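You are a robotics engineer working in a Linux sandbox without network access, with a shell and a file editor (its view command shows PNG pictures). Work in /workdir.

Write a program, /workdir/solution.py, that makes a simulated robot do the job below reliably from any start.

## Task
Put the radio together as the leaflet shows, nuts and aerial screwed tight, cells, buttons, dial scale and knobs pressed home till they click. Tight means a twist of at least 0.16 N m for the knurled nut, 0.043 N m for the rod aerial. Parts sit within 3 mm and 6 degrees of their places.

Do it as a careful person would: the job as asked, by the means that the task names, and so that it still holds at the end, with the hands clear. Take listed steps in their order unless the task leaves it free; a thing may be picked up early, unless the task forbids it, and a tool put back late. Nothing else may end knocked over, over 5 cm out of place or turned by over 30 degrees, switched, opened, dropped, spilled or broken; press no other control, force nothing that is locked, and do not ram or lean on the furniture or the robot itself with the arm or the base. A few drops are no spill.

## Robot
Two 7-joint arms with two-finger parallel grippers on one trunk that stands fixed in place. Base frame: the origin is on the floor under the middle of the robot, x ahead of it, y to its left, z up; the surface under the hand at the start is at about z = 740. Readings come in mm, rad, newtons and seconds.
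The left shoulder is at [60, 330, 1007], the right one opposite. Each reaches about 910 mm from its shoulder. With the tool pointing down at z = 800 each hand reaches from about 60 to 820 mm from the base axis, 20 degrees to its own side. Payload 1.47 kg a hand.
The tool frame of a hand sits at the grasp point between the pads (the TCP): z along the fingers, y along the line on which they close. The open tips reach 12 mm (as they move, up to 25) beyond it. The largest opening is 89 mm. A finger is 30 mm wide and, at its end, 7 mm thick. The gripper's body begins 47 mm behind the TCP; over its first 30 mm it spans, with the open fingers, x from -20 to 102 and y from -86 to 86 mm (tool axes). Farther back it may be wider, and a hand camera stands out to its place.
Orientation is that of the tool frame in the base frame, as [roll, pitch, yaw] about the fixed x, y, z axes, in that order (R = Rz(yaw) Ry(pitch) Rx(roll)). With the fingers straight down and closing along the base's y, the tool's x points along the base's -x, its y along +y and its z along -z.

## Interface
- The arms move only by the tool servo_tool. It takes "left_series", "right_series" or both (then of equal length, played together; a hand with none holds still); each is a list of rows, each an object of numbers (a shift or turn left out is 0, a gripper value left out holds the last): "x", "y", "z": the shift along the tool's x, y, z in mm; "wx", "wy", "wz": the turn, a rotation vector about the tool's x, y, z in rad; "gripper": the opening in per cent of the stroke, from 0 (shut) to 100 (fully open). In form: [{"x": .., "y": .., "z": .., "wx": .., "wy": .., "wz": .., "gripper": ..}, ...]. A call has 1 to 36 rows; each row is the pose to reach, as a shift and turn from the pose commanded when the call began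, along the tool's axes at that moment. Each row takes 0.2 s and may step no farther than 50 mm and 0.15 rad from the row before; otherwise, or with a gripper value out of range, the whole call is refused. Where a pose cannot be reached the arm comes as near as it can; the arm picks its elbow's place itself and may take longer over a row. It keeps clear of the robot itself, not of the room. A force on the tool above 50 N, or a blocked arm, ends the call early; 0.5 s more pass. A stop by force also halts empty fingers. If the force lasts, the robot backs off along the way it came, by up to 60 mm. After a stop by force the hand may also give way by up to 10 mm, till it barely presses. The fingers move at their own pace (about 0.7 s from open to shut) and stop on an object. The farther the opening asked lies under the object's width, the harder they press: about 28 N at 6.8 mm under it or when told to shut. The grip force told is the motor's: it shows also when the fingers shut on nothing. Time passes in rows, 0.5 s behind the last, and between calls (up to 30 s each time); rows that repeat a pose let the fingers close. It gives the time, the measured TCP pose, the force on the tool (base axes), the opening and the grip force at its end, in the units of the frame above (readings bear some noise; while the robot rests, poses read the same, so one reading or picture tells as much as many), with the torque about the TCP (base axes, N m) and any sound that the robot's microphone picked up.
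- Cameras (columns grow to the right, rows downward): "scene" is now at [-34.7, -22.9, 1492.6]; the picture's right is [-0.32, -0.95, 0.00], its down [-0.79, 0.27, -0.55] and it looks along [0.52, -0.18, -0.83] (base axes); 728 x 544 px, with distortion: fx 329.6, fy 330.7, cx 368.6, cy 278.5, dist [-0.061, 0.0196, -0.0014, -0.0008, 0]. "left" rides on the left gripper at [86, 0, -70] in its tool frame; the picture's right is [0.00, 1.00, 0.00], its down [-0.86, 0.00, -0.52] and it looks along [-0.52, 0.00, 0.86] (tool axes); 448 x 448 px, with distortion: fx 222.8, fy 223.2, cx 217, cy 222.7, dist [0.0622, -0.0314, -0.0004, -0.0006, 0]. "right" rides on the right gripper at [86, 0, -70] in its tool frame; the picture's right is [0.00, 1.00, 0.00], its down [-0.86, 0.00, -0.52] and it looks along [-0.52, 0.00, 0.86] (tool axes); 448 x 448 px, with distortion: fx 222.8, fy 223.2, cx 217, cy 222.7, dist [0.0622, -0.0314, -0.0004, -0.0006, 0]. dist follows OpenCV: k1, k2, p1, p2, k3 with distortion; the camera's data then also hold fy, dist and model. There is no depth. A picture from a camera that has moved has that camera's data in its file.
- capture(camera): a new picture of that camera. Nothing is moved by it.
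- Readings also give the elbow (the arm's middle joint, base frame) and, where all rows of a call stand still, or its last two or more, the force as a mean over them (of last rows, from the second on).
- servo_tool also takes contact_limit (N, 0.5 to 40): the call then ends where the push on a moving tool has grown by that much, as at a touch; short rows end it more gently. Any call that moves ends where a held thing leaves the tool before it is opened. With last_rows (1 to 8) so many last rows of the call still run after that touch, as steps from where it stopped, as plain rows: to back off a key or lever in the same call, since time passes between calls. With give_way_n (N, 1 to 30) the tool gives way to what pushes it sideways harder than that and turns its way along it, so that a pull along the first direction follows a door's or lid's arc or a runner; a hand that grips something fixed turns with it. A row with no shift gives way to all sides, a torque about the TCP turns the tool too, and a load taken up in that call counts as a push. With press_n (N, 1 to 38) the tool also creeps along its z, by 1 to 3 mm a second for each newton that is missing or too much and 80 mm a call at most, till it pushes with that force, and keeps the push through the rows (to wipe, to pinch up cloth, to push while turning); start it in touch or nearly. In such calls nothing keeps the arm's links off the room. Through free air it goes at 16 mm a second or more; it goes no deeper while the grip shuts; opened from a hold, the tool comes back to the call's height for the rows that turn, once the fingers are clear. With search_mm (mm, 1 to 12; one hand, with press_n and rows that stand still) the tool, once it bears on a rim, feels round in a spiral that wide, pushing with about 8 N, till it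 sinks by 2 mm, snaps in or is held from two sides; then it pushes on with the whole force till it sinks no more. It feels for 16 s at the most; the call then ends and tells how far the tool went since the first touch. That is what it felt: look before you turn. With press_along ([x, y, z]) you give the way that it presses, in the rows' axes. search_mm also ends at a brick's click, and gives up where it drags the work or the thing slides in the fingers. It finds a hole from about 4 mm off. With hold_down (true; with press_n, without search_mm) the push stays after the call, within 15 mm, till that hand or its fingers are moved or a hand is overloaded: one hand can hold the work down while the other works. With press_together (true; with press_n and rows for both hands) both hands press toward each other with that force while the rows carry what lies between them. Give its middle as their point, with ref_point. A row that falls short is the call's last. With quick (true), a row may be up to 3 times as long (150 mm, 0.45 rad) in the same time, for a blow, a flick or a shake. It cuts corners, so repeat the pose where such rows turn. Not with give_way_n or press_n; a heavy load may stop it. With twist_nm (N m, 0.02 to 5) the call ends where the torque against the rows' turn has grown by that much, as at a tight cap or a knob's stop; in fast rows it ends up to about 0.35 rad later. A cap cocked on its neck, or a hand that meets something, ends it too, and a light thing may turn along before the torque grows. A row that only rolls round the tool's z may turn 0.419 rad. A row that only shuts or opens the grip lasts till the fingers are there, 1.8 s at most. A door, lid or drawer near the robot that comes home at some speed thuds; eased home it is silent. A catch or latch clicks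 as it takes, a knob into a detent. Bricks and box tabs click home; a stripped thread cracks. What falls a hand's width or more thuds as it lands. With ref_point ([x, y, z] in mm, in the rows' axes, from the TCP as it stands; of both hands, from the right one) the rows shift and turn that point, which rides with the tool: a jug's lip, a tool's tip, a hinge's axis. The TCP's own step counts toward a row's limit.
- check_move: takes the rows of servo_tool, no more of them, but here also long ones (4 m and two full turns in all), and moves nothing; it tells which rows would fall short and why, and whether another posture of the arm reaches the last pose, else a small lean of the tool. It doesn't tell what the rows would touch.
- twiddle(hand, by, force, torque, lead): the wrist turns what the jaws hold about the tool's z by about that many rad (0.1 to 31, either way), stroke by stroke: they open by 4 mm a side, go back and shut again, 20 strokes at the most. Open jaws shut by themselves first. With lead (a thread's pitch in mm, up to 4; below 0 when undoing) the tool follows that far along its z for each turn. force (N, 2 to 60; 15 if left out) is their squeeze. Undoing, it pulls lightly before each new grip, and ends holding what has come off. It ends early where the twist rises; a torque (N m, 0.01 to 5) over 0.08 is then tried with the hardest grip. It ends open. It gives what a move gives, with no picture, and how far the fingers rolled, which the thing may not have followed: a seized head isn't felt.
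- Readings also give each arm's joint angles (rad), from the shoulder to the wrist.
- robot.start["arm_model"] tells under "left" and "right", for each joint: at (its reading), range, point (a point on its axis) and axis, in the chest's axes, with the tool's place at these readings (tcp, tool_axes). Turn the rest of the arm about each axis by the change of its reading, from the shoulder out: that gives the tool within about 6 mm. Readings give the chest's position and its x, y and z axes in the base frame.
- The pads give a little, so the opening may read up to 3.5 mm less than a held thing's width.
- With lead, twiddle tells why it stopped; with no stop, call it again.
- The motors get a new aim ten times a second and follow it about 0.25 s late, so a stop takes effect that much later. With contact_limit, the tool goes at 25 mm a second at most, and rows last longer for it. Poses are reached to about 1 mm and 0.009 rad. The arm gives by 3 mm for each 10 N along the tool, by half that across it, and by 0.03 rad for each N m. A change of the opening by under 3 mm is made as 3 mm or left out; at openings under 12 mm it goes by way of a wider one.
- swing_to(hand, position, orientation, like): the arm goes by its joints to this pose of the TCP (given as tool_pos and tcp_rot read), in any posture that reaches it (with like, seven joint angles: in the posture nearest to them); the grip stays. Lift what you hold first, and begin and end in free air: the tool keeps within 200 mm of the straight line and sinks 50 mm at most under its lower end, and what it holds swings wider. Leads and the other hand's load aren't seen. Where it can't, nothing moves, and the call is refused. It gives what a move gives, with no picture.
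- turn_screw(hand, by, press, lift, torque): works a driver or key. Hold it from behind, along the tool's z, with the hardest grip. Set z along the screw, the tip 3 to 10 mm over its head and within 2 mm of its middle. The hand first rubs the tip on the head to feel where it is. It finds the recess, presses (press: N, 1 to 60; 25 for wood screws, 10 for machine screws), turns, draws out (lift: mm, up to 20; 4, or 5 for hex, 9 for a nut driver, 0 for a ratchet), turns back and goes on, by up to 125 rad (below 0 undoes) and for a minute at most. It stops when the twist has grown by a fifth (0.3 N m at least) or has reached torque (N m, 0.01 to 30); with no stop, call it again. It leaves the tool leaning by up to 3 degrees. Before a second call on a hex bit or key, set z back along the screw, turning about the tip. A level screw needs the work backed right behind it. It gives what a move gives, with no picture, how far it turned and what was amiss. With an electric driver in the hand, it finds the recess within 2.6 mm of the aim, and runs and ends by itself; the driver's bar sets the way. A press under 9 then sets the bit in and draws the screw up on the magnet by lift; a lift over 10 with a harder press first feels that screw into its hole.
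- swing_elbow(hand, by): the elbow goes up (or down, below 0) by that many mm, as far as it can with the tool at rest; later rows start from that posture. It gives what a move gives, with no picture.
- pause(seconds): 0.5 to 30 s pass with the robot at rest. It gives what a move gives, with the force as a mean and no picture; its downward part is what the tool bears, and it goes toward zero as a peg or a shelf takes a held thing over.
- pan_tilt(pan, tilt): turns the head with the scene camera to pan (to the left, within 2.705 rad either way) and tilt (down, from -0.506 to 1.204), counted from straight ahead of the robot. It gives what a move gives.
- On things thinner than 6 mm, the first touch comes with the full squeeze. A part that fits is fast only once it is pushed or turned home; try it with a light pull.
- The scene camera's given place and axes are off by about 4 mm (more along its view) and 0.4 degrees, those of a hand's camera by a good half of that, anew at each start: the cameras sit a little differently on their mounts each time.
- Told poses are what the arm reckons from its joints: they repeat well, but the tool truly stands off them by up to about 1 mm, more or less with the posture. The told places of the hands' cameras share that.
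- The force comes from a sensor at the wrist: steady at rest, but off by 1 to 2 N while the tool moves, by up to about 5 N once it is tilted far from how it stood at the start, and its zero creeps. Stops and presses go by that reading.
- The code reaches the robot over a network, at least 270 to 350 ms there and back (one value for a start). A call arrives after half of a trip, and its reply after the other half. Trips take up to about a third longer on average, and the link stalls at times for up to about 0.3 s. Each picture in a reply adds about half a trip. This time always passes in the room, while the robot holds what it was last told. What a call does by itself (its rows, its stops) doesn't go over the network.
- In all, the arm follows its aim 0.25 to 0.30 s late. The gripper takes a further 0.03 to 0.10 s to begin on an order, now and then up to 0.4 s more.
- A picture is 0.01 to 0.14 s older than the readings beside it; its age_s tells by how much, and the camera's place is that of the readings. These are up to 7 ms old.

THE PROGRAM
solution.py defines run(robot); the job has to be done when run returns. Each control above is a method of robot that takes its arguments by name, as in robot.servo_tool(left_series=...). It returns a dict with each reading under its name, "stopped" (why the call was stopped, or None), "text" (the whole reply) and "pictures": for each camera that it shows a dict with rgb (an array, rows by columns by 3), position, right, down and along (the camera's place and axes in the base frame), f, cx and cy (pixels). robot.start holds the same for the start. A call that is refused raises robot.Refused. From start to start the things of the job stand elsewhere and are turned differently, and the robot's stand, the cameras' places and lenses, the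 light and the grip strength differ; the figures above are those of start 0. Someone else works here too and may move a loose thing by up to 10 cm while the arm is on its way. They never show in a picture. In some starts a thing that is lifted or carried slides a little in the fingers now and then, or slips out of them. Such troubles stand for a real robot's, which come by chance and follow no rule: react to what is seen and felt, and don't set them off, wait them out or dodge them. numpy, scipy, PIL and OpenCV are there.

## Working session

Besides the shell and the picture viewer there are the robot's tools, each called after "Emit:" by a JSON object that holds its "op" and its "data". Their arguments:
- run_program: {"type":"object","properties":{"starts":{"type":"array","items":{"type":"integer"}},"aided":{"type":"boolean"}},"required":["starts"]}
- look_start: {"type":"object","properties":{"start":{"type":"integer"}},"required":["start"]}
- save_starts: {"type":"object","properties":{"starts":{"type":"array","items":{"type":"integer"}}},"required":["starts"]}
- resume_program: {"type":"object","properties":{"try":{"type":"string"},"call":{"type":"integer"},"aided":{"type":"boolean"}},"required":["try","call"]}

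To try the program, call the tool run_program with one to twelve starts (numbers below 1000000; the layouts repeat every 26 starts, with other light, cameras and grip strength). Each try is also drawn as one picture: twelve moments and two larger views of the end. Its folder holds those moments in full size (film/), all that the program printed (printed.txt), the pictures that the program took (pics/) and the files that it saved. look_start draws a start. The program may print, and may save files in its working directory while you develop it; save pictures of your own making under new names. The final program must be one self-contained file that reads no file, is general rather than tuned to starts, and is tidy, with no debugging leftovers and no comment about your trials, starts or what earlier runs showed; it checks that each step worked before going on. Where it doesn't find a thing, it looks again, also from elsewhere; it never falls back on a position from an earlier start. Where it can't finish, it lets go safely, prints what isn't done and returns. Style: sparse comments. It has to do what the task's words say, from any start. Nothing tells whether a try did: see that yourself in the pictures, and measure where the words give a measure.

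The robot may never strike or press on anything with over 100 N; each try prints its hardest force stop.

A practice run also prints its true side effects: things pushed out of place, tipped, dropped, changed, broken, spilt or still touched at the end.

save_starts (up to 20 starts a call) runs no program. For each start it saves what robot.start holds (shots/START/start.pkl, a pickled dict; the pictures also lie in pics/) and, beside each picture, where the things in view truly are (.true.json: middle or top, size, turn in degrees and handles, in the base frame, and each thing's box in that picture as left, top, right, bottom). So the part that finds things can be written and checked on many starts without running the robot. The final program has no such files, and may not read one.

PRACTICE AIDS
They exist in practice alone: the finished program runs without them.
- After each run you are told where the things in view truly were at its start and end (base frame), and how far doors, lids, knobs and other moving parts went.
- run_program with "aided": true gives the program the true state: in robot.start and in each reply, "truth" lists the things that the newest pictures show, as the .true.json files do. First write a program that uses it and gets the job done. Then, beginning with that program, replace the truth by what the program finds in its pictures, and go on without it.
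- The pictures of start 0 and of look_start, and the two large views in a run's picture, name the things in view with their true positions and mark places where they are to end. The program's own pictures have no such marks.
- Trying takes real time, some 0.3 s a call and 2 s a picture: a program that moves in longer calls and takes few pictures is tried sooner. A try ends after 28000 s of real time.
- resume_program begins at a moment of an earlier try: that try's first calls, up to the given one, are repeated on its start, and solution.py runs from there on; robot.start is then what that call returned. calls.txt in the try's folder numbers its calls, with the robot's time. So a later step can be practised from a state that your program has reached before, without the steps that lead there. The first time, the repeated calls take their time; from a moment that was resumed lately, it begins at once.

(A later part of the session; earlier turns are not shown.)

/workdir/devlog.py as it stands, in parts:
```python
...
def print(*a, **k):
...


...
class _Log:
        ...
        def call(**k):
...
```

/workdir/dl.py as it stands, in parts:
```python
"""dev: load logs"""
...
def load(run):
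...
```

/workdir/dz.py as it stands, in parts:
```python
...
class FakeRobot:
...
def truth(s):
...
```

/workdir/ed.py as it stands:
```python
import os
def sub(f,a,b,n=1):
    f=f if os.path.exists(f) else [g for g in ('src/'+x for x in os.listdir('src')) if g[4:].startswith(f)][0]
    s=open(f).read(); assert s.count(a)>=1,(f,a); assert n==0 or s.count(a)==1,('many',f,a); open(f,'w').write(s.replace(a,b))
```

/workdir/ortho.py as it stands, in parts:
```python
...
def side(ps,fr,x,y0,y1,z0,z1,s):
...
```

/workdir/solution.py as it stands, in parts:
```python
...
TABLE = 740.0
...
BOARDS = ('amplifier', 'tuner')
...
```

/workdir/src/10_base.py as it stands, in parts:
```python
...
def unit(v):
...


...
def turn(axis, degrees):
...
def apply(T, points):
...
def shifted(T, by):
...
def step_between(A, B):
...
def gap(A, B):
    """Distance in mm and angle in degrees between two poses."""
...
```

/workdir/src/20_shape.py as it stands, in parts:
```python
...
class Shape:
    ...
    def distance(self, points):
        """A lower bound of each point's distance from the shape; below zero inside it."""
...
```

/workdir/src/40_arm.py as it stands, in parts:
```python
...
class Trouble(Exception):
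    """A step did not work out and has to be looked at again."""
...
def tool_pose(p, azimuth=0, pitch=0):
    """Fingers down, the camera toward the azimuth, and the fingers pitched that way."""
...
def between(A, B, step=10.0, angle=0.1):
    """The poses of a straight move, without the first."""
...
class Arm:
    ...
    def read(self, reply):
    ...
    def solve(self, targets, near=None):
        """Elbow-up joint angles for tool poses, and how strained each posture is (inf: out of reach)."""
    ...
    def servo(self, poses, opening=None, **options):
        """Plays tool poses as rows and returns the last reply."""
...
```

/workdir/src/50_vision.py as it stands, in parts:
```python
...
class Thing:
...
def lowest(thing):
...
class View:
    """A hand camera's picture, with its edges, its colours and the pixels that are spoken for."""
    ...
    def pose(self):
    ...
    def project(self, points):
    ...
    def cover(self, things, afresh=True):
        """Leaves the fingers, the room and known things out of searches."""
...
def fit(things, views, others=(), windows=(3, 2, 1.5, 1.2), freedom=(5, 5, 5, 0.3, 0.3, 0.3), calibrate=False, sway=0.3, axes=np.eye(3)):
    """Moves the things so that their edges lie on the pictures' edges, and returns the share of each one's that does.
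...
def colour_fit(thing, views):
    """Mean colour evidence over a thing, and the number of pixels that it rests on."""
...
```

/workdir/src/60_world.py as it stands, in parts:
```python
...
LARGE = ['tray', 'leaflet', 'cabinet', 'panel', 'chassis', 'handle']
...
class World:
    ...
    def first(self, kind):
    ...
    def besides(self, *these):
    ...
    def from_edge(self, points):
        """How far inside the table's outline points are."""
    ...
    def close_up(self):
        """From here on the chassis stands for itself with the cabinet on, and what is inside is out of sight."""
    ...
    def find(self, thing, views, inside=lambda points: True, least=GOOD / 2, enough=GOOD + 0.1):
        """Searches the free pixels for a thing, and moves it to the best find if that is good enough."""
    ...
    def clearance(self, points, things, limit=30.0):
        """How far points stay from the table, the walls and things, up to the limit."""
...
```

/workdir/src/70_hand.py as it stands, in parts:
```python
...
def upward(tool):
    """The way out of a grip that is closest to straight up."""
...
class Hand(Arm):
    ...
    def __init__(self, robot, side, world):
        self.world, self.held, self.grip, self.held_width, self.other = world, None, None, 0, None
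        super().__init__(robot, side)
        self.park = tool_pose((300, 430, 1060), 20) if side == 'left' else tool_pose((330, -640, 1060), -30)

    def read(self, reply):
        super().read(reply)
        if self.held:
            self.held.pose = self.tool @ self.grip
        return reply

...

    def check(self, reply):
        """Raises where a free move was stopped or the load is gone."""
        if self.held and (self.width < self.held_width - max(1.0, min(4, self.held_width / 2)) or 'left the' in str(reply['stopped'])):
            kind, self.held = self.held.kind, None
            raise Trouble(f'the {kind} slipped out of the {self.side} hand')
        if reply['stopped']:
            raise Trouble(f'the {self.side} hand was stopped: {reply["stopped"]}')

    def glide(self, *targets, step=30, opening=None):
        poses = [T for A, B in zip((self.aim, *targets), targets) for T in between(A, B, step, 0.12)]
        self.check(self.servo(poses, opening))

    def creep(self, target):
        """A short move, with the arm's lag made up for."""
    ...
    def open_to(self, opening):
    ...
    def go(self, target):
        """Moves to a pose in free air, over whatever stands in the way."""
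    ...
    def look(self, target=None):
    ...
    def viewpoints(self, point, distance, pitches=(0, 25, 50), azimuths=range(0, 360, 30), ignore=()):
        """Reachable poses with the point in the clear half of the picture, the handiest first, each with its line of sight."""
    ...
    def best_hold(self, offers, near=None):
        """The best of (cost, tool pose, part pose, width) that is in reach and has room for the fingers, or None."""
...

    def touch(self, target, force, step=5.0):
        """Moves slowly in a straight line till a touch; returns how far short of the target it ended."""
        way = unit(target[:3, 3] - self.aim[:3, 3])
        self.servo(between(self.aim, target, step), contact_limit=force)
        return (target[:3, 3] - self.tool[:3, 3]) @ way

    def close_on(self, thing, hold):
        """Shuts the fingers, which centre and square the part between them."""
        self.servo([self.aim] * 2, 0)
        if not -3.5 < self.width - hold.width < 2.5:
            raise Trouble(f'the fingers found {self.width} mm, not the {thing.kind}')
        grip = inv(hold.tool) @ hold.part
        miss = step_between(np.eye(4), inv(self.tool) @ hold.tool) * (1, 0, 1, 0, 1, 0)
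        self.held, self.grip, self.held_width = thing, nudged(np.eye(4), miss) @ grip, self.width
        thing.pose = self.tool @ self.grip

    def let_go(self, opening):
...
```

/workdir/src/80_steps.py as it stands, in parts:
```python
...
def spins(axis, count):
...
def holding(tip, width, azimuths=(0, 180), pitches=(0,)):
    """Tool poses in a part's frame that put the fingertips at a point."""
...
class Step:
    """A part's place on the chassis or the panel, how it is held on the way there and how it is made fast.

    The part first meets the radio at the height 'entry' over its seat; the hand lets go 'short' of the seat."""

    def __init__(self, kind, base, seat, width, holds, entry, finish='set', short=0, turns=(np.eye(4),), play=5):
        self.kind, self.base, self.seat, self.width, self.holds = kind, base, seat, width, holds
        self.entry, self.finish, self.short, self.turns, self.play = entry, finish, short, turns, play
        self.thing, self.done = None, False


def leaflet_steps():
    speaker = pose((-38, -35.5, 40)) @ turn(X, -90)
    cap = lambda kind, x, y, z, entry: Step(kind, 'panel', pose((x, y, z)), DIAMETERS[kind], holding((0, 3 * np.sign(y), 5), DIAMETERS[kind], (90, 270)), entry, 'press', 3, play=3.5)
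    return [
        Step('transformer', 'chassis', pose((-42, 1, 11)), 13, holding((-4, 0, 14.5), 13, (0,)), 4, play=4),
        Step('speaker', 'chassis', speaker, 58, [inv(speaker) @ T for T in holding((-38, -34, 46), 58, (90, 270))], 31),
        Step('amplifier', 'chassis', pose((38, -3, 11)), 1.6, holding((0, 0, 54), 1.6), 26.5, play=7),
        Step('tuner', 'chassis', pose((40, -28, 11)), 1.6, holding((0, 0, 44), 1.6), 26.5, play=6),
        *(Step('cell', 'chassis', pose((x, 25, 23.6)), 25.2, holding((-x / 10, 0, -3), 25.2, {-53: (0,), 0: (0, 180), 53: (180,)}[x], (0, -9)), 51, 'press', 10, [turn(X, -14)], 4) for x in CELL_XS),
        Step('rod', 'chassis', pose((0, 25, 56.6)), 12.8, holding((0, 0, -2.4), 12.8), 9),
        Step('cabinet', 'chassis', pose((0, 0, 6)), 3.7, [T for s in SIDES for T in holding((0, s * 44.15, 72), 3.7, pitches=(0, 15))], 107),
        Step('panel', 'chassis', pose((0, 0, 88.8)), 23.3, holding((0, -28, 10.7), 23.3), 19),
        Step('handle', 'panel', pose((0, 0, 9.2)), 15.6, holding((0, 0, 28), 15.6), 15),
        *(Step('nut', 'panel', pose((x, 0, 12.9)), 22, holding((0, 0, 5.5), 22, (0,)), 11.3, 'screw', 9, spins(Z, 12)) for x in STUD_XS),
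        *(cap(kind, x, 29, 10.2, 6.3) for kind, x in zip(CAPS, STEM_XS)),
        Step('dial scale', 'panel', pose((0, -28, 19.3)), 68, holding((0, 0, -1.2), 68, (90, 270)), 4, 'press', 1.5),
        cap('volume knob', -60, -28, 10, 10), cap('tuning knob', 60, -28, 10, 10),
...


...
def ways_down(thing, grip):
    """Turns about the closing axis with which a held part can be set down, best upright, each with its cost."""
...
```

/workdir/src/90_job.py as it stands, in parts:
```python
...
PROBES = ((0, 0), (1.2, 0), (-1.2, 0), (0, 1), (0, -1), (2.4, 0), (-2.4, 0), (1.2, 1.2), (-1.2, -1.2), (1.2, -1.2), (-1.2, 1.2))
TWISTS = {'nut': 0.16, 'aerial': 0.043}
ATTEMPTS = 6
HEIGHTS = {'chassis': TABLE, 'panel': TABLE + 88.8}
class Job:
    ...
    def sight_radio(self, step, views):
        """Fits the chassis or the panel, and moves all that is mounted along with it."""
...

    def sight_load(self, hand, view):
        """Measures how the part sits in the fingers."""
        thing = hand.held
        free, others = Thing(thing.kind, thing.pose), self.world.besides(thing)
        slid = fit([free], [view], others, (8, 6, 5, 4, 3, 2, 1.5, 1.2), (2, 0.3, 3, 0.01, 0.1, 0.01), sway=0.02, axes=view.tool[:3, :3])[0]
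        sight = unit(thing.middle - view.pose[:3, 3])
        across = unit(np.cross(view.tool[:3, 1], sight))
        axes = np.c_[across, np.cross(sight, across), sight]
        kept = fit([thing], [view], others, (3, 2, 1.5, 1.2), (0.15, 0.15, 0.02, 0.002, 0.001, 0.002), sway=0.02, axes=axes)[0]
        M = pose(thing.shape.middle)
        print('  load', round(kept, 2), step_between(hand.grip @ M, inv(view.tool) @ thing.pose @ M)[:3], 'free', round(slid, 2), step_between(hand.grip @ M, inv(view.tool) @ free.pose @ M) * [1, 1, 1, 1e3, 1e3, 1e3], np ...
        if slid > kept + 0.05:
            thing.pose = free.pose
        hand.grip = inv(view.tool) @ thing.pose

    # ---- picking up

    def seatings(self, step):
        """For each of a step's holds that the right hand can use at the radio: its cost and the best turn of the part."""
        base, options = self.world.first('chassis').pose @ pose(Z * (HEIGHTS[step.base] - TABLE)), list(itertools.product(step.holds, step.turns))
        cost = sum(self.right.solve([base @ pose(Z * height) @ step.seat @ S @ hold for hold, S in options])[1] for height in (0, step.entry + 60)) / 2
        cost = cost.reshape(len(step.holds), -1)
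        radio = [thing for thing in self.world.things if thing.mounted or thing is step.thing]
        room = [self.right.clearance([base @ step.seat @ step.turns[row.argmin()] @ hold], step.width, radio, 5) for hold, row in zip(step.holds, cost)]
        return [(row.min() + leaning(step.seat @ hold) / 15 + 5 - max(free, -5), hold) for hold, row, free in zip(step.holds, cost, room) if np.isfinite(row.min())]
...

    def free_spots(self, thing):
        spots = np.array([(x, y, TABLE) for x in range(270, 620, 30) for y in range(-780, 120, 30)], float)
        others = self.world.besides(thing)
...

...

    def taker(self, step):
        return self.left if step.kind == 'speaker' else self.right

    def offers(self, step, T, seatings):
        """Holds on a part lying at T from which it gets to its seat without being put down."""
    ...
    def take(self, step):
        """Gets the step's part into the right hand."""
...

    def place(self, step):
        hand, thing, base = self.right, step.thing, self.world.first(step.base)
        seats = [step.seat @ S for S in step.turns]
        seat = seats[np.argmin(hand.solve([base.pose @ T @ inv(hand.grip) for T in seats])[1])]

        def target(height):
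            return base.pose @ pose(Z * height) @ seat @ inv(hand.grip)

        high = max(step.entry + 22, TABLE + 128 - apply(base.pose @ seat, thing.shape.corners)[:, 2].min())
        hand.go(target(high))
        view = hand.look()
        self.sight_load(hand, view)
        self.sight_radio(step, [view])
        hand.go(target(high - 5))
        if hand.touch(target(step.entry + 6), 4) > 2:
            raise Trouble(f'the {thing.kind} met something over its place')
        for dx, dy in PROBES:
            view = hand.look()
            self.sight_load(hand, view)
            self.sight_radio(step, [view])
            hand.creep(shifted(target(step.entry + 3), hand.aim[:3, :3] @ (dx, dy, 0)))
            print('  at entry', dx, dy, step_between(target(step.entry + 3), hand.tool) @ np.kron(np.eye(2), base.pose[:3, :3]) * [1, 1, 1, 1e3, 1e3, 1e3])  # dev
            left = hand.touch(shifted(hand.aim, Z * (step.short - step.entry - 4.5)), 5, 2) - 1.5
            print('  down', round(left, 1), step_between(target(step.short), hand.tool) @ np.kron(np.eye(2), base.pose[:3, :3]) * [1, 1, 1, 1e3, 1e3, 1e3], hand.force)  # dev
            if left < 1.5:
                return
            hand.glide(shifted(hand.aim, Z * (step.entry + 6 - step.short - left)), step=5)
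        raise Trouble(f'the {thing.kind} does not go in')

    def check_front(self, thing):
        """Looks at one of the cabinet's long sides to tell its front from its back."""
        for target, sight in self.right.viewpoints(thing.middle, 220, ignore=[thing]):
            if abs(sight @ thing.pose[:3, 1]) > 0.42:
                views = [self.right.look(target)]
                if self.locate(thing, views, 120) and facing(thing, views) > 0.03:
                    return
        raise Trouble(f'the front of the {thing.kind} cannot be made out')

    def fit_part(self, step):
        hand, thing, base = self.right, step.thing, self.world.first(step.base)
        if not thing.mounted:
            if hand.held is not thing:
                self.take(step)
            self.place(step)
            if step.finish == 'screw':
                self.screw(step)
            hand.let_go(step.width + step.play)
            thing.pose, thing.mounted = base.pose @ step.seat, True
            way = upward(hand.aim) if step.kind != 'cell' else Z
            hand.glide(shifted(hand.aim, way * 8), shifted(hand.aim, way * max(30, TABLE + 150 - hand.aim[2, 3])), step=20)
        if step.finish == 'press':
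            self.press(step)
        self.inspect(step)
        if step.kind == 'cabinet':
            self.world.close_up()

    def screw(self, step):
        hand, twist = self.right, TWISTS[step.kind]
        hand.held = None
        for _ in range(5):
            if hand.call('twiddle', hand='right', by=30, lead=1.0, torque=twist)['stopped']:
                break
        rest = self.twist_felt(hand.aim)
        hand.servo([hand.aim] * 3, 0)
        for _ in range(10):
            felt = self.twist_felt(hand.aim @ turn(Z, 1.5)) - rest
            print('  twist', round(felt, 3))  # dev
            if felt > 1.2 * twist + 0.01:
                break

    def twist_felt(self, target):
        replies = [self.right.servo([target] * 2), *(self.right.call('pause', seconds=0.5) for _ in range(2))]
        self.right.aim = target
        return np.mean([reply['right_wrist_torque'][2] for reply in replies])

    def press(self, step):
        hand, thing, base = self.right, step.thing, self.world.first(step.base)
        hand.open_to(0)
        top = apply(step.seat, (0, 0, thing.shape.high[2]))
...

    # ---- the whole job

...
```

```bash
cd /workdir && cp -r src tmp/src_026 && cat > q.py <<'E'
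from ed import sub
import re
def block(f,start,end,new):
    import os
    f=[g for g in ('src/'+x for x in os.listdir('src')) if g[4:].startswith(f)][0]
    s=open(f).read(); a=s.index(start); b=s.index(end,a+1); open(f,'w').write(s[:a]+new+s[b:])
open('ed.py','a').write('''
def block(f,start,end,new):
    f=[g for g in ('src/'+x for x in os.listdir('src')) if g[4:].startswith(f)][0]
    s=open(f).read(); a=s.index(start); b=s.index(end,a+1) if end else len(s); open(f,'w').write(s[:a]+new+s[b:])
''')
# ---- hand
sub('70',"""        self.world, self.held, self.grip, self.held_width, self.other = world, None, None, 0, None
""","""        self.world, self.held, self.grip, self.held_width, self.other = world, None, None, 0, None
        self.clicks = 0
""")
sub('70',"""        super().read(reply)
        if self.held:""","""        super().read(reply)
        self.clicks += any(sound in str(reply.get('heard')) for sound in ('snap', 'click'))
        if self.held:""")
block('70','    def check(self, reply):','    def glide(','''    def check_load(self, reply):
        if self.held and (self.width < self.held_width - max(1.0, min(4, self.held_width / 2)) or 'left the' in str(reply['stopped'])):
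            kind, self.held = self.held.kind, None
            raise Trouble(f'the {kind} slipped out of the {self.side} hand')

    def check(self, reply):
        """Raises where a free move was stopped or the load is gone."""
        self.check_load(reply)
        if reply['stopped']:
            raise Trouble(f'the {self.side} hand was stopped: {reply["stopped"]}')

''')
block('70','    def touch(self','    def close_on(','''    def touch(self, target, force, step=5.0):
        """Moves slowly in a straight line till a touch; returns how far short of the target it ended.

        A stop that leaves no force on the tool counts only once the hand gets no farther."""
        way, free, short = unit(target[:3, 3] - self.aim[:3, 3]), self.force, np.inf
        while True:
            reply = self.servo(between(self.aim, target, step), contact_limit=force)
            self.check_load(reply)
            before, short = short, (target[:3, 3] - self.tool[:3, 3]) @ way
            if not reply['stopped'] or short < 2.5 or short > before - 1.5 or (free - self.force) @ way > 1.5:
                return short

''')
# ---- steps
sub('80',"""    The part first meets the radio at the height 'entry' over its seat; the hand lets go 'short' of the seat.\"\"\"

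    def __init__(self, kind, base, seat, width, holds, entry, finish='set', short=0, turns=(np.eye(4),), play=5):""",
"""    The part first meets the radio at the height 'entry' over its seat; the hand lets go 'short' of the seat.
    A part that hides the radio from the camera is first held 'back' by so much.\"\"\"

    def __init__(self, kind, base, seat, width, holds, entry, finish='set', short=0, turns=(np.eye(4),), play=5, back=0):""")
sub('80',"self.short, self.turns, self.play = entry, finish, short, turns, play","self.short, self.turns, self.play, self.back = entry, finish, short, turns, play, back")
sub('80',"self.thing, self.done = None, False","self.thing, self.fast, self.done = None, False, False")
sub('80',"holding((0, -28, 10.7), 23.3), 19),","holding((0, -28, 10.7), 23.3), 19, back=75),")
sub('80',"11.3, 'screw', 9, spins","11.3, 'screw', 6, spins")
sub('80',"speaker = pose((-38, -35.5, 40))","speaker = pose((-38, -35.35, 40))")
# ---- job
block('90','    def sight_load(','    # ---- picking up','''    def sight_load(self, hand, view):
        """Measures how the part sits in the fingers: as it was taken, slid down or, where its shape can tell, any other way."""
        thing, others, y = hand.held, self.world.besides(hand.held), view.tool[:3, 1]
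        sight, down = thing.middle - view.pose[:3, 3], -upward(view.tool)

        def attempt(T, along, freedom, windows=(3, 2, 1.5, 1.2)):
            seen = Thing(thing.kind, T)
            return fit([seen], [view], others, windows, freedom, sway=0.02, axes=np.c_[np.cross(y, along), y, along])[0], seen.pose

        quality, T = attempt(thing.pose, unit(sight - y * (sight @ y)), (0.15, 0.15, 0.02, 0.002, 0.001, 0.002))
        note = f'kept {quality:.2f}'  # dev
        if thing.kind not in BOARDS:
            slid, U = max((attempt(shifted(thing.pose, down * by), down, (0.03, 0.15, 2, 0.002, 0.001, 0.002)) for by in (2.5, 5, 8, 11)), key=lambda find: find[0])
            if slid > quality + 0.1 and gap(U, thing.pose)[0] > 2.2:
                quality, T = slid, U
                note += f' SLID {quality:.2f}'  # dev
            free, U = attempt(T, down, (2, 0.3, 3, 0.01, 0.1, 0.01), (8, 6, 5, 4, 3, 2, 1.5, 1.2))
            if free > quality + (0.03 if thing.kind in TELLING else 0.3):
                quality, T = free, U
                note += f' free {quality:.2f}'  # dev
        print('  load', note, step_between(hand.grip @ pose(thing.shape.middle), inv(view.tool) @ T @ pose(thing.shape.middle)) * [1, 1, 1, 1e3, 1e3, 1e3])  # dev
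        thing.pose, hand.grip = T, inv(view.tool) @ T

''')
sub('90',"TWISTS = {","TELLING = ('speaker', 'cabinet', 'panel', 'handle', 'dial scale')\nTWISTS = {")
sub('90',"TWISTS = {'nut': 0.16, 'aerial': 0.043}","THREADS = {'nut': (1.0, 0.16), 'aerial': (0.8, 0.043)}")
block('90','    def place(self, step):','    def check_front(','''    def place(self, step):
        """Lowers the held part into its place, trying beside the aim where it stops short; returns whether it is surely down."""
        hand, thing, base = self.right, step.thing, self.world.first(step.base)
        seats = [step.seat @ S for S in step.turns]
        seat = seats[np.argmin(hand.solve([base.pose @ T @ inv(hand.grip) for T in seats])[1])]

        def target(height):
            return base.pose @ pose(Z * height) @ seat @ inv(hand.grip)

        high = max(step.entry + 22, TABLE + 128 - apply(base.pose @ seat, thing.shape.corners)[:, 2].min())
        hand.go(target(high) @ pose(-step.back * X))
        view = hand.look()
        self.sight_load(hand, view)
        self.sight_radio(step, [view])
        hand.go(target(high - 5))
        over = step.entry + 6
        if (short := hand.touch(target(over), 4)) > 2:
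            if short > 9:
                raise Trouble(f'the {thing.kind} met something over its place')
            over += short + 6
            hand.glide(target(over))
        for dx, dy in PROBES:
            view = hand.look()
            self.sight_load(hand, view)
            if not step.back:
                self.sight_radio(step, [view])
            hand.creep(shifted(target(over - 3), hand.aim[:3, :3] @ (dx, dy, 0)))
            print('  at entry', dx, dy, step_between(target(over - 3), hand.tool) @ np.kron(np.eye(2), base.pose[:3, :3]) * [1, 1, 1, 1e3, 1e3, 1e3])  # dev
            weight = hand.force[2]
            short = hand.touch(shifted(hand.aim, Z * (step.short + 1.5 - over)), 5, 2) - 1.5
            print('  down', round(short, 1), step_between(target(step.short), hand.tool) @ np.kron(np.eye(2), base.pose[:3, :3]) * [1, 1, 1, 1e3, 1e3, 1e3], hand.force)  # dev
            if short < (9 if thing.kind in BOARDS else 1.5):
                return short < 1.5
            stopped = hand.aim
            hand.glide(shifted(stopped, 3 * Z))
            if hand.force[2] < weight - 1.8:
                print('  jammed')  # dev
                hand.glide(stopped)
                return False
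            hand.glide(shifted(stopped, Z * max(4, over - step.short - short)), step=5)
        raise Trouble(f'the {thing.kind} does not go in')

''')
block('90','    def fit_part(','    # ---- the whole job','''    def fit_part(self, step):
        hand, thing, base = self.right, step.thing, self.world.first(step.base)
        if not thing.mounted:
            if hand.held is not thing:
                self.take(step)
            clicks, down = hand.clicks, self.place(step)
            step.fast = self.screw(step) if step.finish == 'screw' else down if step.finish == 'set' else hand.clicks > clicks
            hand.let_go(step.width + step.play)
            thing.pose, thing.mounted = base.pose @ step.seat, True
            way = upward(hand.aim) if step.kind != 'cell' else Z
            hand.glide(shifted(hand.aim, way * 8), shifted(hand.aim, way * max(30, TABLE + 150 - hand.aim[2, 3])), step=20)
        if not step.fast and step.finish != 'screw':
            step.fast = self.press(step)
        if not (self.inspect(step) and step.fast):
            thing.mounted = False
            raise Trouble(f'the {thing.kind} is not home')
        if step.kind == 'cabinet':
            self.world.close_up()

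    def screw(self, step):
        """Runs the held part down its thread and tightens it; returns whether it took the twist."""
        hand, (lead, twist) = self.right, THREADS[step.kind]
        hand.held, turned, stops = None, 0, 0
        for _ in range(6):
            reply = hand.call('twiddle', hand='right', by=30, lead=lead, torque=twist)
            turned, stops = turned + abs(reply['fingers rolled']), stops + bool(reply['stopped'])
            if reply['stopped'] and (hand.width < step.width / 2 or turned > 28 or stops > 2):
                break
        rest = np.median([hand.call('pause', seconds=0.5)['right_wrist_torque'][2] for _ in range(3)])
        hand.servo([hand.aim] * 3, 0)
        if hand.width < step.width / 2 or turned < 20:
            return False
        # Bearing down keeps the radio from turning along.
        for _ in range(6):
            felt = hand.servo([hand.aim @ turn(Z, angle) for angle in (0, 1.5, 3)], press_n=6)['right_wrist_torque'][2] - rest
            print('  twist', round(felt, 3), round(turned, 1))  # dev
            if felt > 1.2 * twist + 0.01:
                return True
        return False

    def press(self, step):
        """Presses on a part with shut fingers, harder and harder where it has to click; returns whether it went home."""
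        hand, thing, base, clicks = self.right, step.thing, self.world.first(step.base), self.right.clicks
        hand.open_to(0)
        corners = apply(step.seat, thing.shape.corners)
        spot = np.r_[PRESS_SPOTS.get(step.kind, step.seat[:2, 3] * (0.9 if step.kind == 'cell' else 1, 1)), corners[:, 2].max()]
        targets = [base.pose @ T for T in holding(spot, 0, (0, 90, 180, 270))]
        costs = [gap(T, hand.tool)[1] / 90 - min(hand.clearance([T], ignore=[thing]), 4) for T in targets] + hand.solve(targets)[1]
        target = targets[np.argmin(costs)]
        above = shifted(target, Z * max(25, step.entry + 8, TABLE + 150 - target[2, 3]))
        hand.go(above)
        short = hand.touch(shifted(target, -2 * Z), 4) - 2
        print('  pressing from', short)  # dev
        for force in (18, 28, 38) if step.finish == 'press' else (8,):
            if hand.clicks == clicks and short < step.entry:
                hand.servo([hand.aim] * 3, press_n=force)
                print('  pressed', force, hand.tool[2, 3] - target[2, 3], hand.force)  # dev
        home = hand.clicks > clicks if step.finish == 'press' else hand.tool[2, 3] < target[2, 3] + 2.5
        hand.glide(above)
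        return home

    def inspect(self, step):
        """Whether the part is seen in its place, from where the hand is or else from another side."""
        hand, thing, base = self.right, step.thing, self.world.first(step.base)
        for target, _ in itertools.islice(itertools.chain([(None, None)], hand.viewpoints(thing.middle, 170, (0, 25), ignore=[thing])), 3):
            view = hand.look(target)
            self.sight_radio(step, [view])
            seen = Thing(thing.kind, thing.pose)
            quality = fit([seen], [view], self.world.besides(thing), (3, 2, 1.5, 1.2), (0.2, 0.2, 0.1, 0.002, 0.002, 0.002), sway=0.02)[0]
            view.cover([])
            print('  inspect', round(quality, 2), round(colour_fit(seen, [view])[0], 1), step_between(step.seat, inv(base.pose) @ seen.pose) * [1, 1, 1, 1e3, 1e3, 1e3])  # dev
            if quality > 0.28:
                return True
        return False

''')
sub('90',"ATTEMPTS = 6","PRESS_SPOTS = {'speaker': (-38, -34), 'cabinet': (0, -44), 'panel': (0, -28)}\nATTEMPTS = 6")
block('90','    def free_spots(','    def taker(','''    def free_spots(self, thing, hands):
        """Places on the table with their costs, roomy ones that the hands reach well first."""
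        spots = np.array([(x, y, TABLE) for x in range(270, 650, 30) for y in range(-780, 300, 30)], float)
        others = self.world.besides(thing)
        room = np.min([other.shape.distance(apply(inv(other.pose), spots + Z * max(5, lowest(other) + 3 - TABLE))) for other in others], axis=0)
        room = np.minimum(room, self.world.from_edge(spots)) - thing.shape.radius
        cost = np.maximum(70 - room, 0) / 15 + np.linalg.norm(spots[:, :2] - (400, -150), axis=1) / 300
        for hand in hands:
            cost += np.minimum(hand.solve([tool_pose(spot + 40 * Z) for spot in spots])[1], 20)
        return [(cost[k], spots[k]) for k in np.argsort(cost) if room[k] > 15]

    def set_down(self, hand, step):
        """Puts the held part on the table, if it can be so that the next grip takes it to its place."""
        thing, seatings, taker = hand.held, self.seatings(step), self.taker(step)
        _, way, drop = ways_down(thing, hand.grip)[0]
        way = shifted(way, -apply(way, thing.shape.middle) * (1, 1, 0) + Z * (drop - apply(way, thing.shape.corners)[:, 2].min()))
        options = [(cost, pose(spot) @ yaw) for cost, spot in self.free_spots(thing, {hand, taker})[:40] for yaw in spins(Z, 12)]
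        costs = hand.solve([T @ way @ inv(hand.grip) for _, T in options])[1] + [cost for cost, _ in options]
        chosen = None
        for k in np.argsort(costs)[:min(40, np.isfinite(costs).sum())]:
            target = options[k][1] @ way @ inv(hand.grip)
            if hand.clearance([shifted(target, Z * height) for height in (8, 30)], hand.width + 16, limit=6) > 4:
                chosen = target if chosen is None else chosen
                if taker.best_hold(self.offers(step, options[k][1] @ pose(Z * -thing.shape.low[2]), seatings)):
                    chosen = target
                    break
        if chosen is None:
            raise Trouble(f'there is no room to put the {thing.kind} down')
        hand.go(shifted(chosen, Z * 30))
        hand.glide(shifted(chosen, Z * 14))
        hand.touch(shifted(chosen, -1.0 * Z), 2.5, 2)
        hand.let_go(hand.width + 16)
        hand.glide(shifted(hand.aim, Z * (thing.shape.radius + 25)))

''')
E
python3 q.py && cat > q.py <<'E'
from dz import *
start,log,pics=dl.load('026_start1'); job=Job(FakeRobot(start)); w=job.world
g=np.array([(x,y,746) for x in range(240,841,30) for y in range(240,-781,-30)],float)
cnt=np.zeros(len(g))
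for p in pics[:10]:
    a=getattr(job,p['side']); a.read(p['state']); v=View(a,p)
    px=v.project(g); ok=(apply(inv(v.pose),g)[:,2]>50)&(px>12).all(1)&(px<436).all(1)
    m=cv2.dilate(v.fingers,np.ones((15,15))); i=np.clip(px.astype(int),0,447); ok&=m[i[:,1],i[:,0]]==0
    cnt+=ok&(np.linalg.norm(g-v.pose[:3,3],axis=1)<480)
for r,x in zip(cnt.reshape(21,-1)[::-1],range(840,0,-30)): print(x,''.join(str(int(c)) for c in r))
P=np.array([k[1] for s in range(26) for k in truth(s) if k[0] not in LARGE]); print(P.min(0),P.max(0))
print(P[P[:,1]<-450].round().tolist())
E
python3 q.py
```

```text
840 22222223332233333333212222222222111
810 22222333333233333333232222222222111
780 22222333333333333333333222222222111
750 22223333333333333333333322222222111
720 22223333333333333333333322222222111
690 22223333333333333333333322222222111
660 22212333333332232233333322112222111
630 22112333333332111233333321111222111
600 32334456665554344455554543333333222
570 23334566665553444355555543333323222
540 23334555565543444444555533333322221
510 23334555446544444533566433333332221
480 33334433335434444332354322333332211
450 33335533334544444332434422333333211
420 33335433334444444333333422333333221
390 33344433334554444434333332333333321
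360 22233333344544444434333322222222111
330 22223333333333333332333322222222111
300 22112331133223212321133222222221111
270 11112221122222111221121112211111111
240 11112221122222111221111112211111111
[ 278. -481.  746.] [850. 218. 783.]
[[519.0, -481.0, 746.0]]
```

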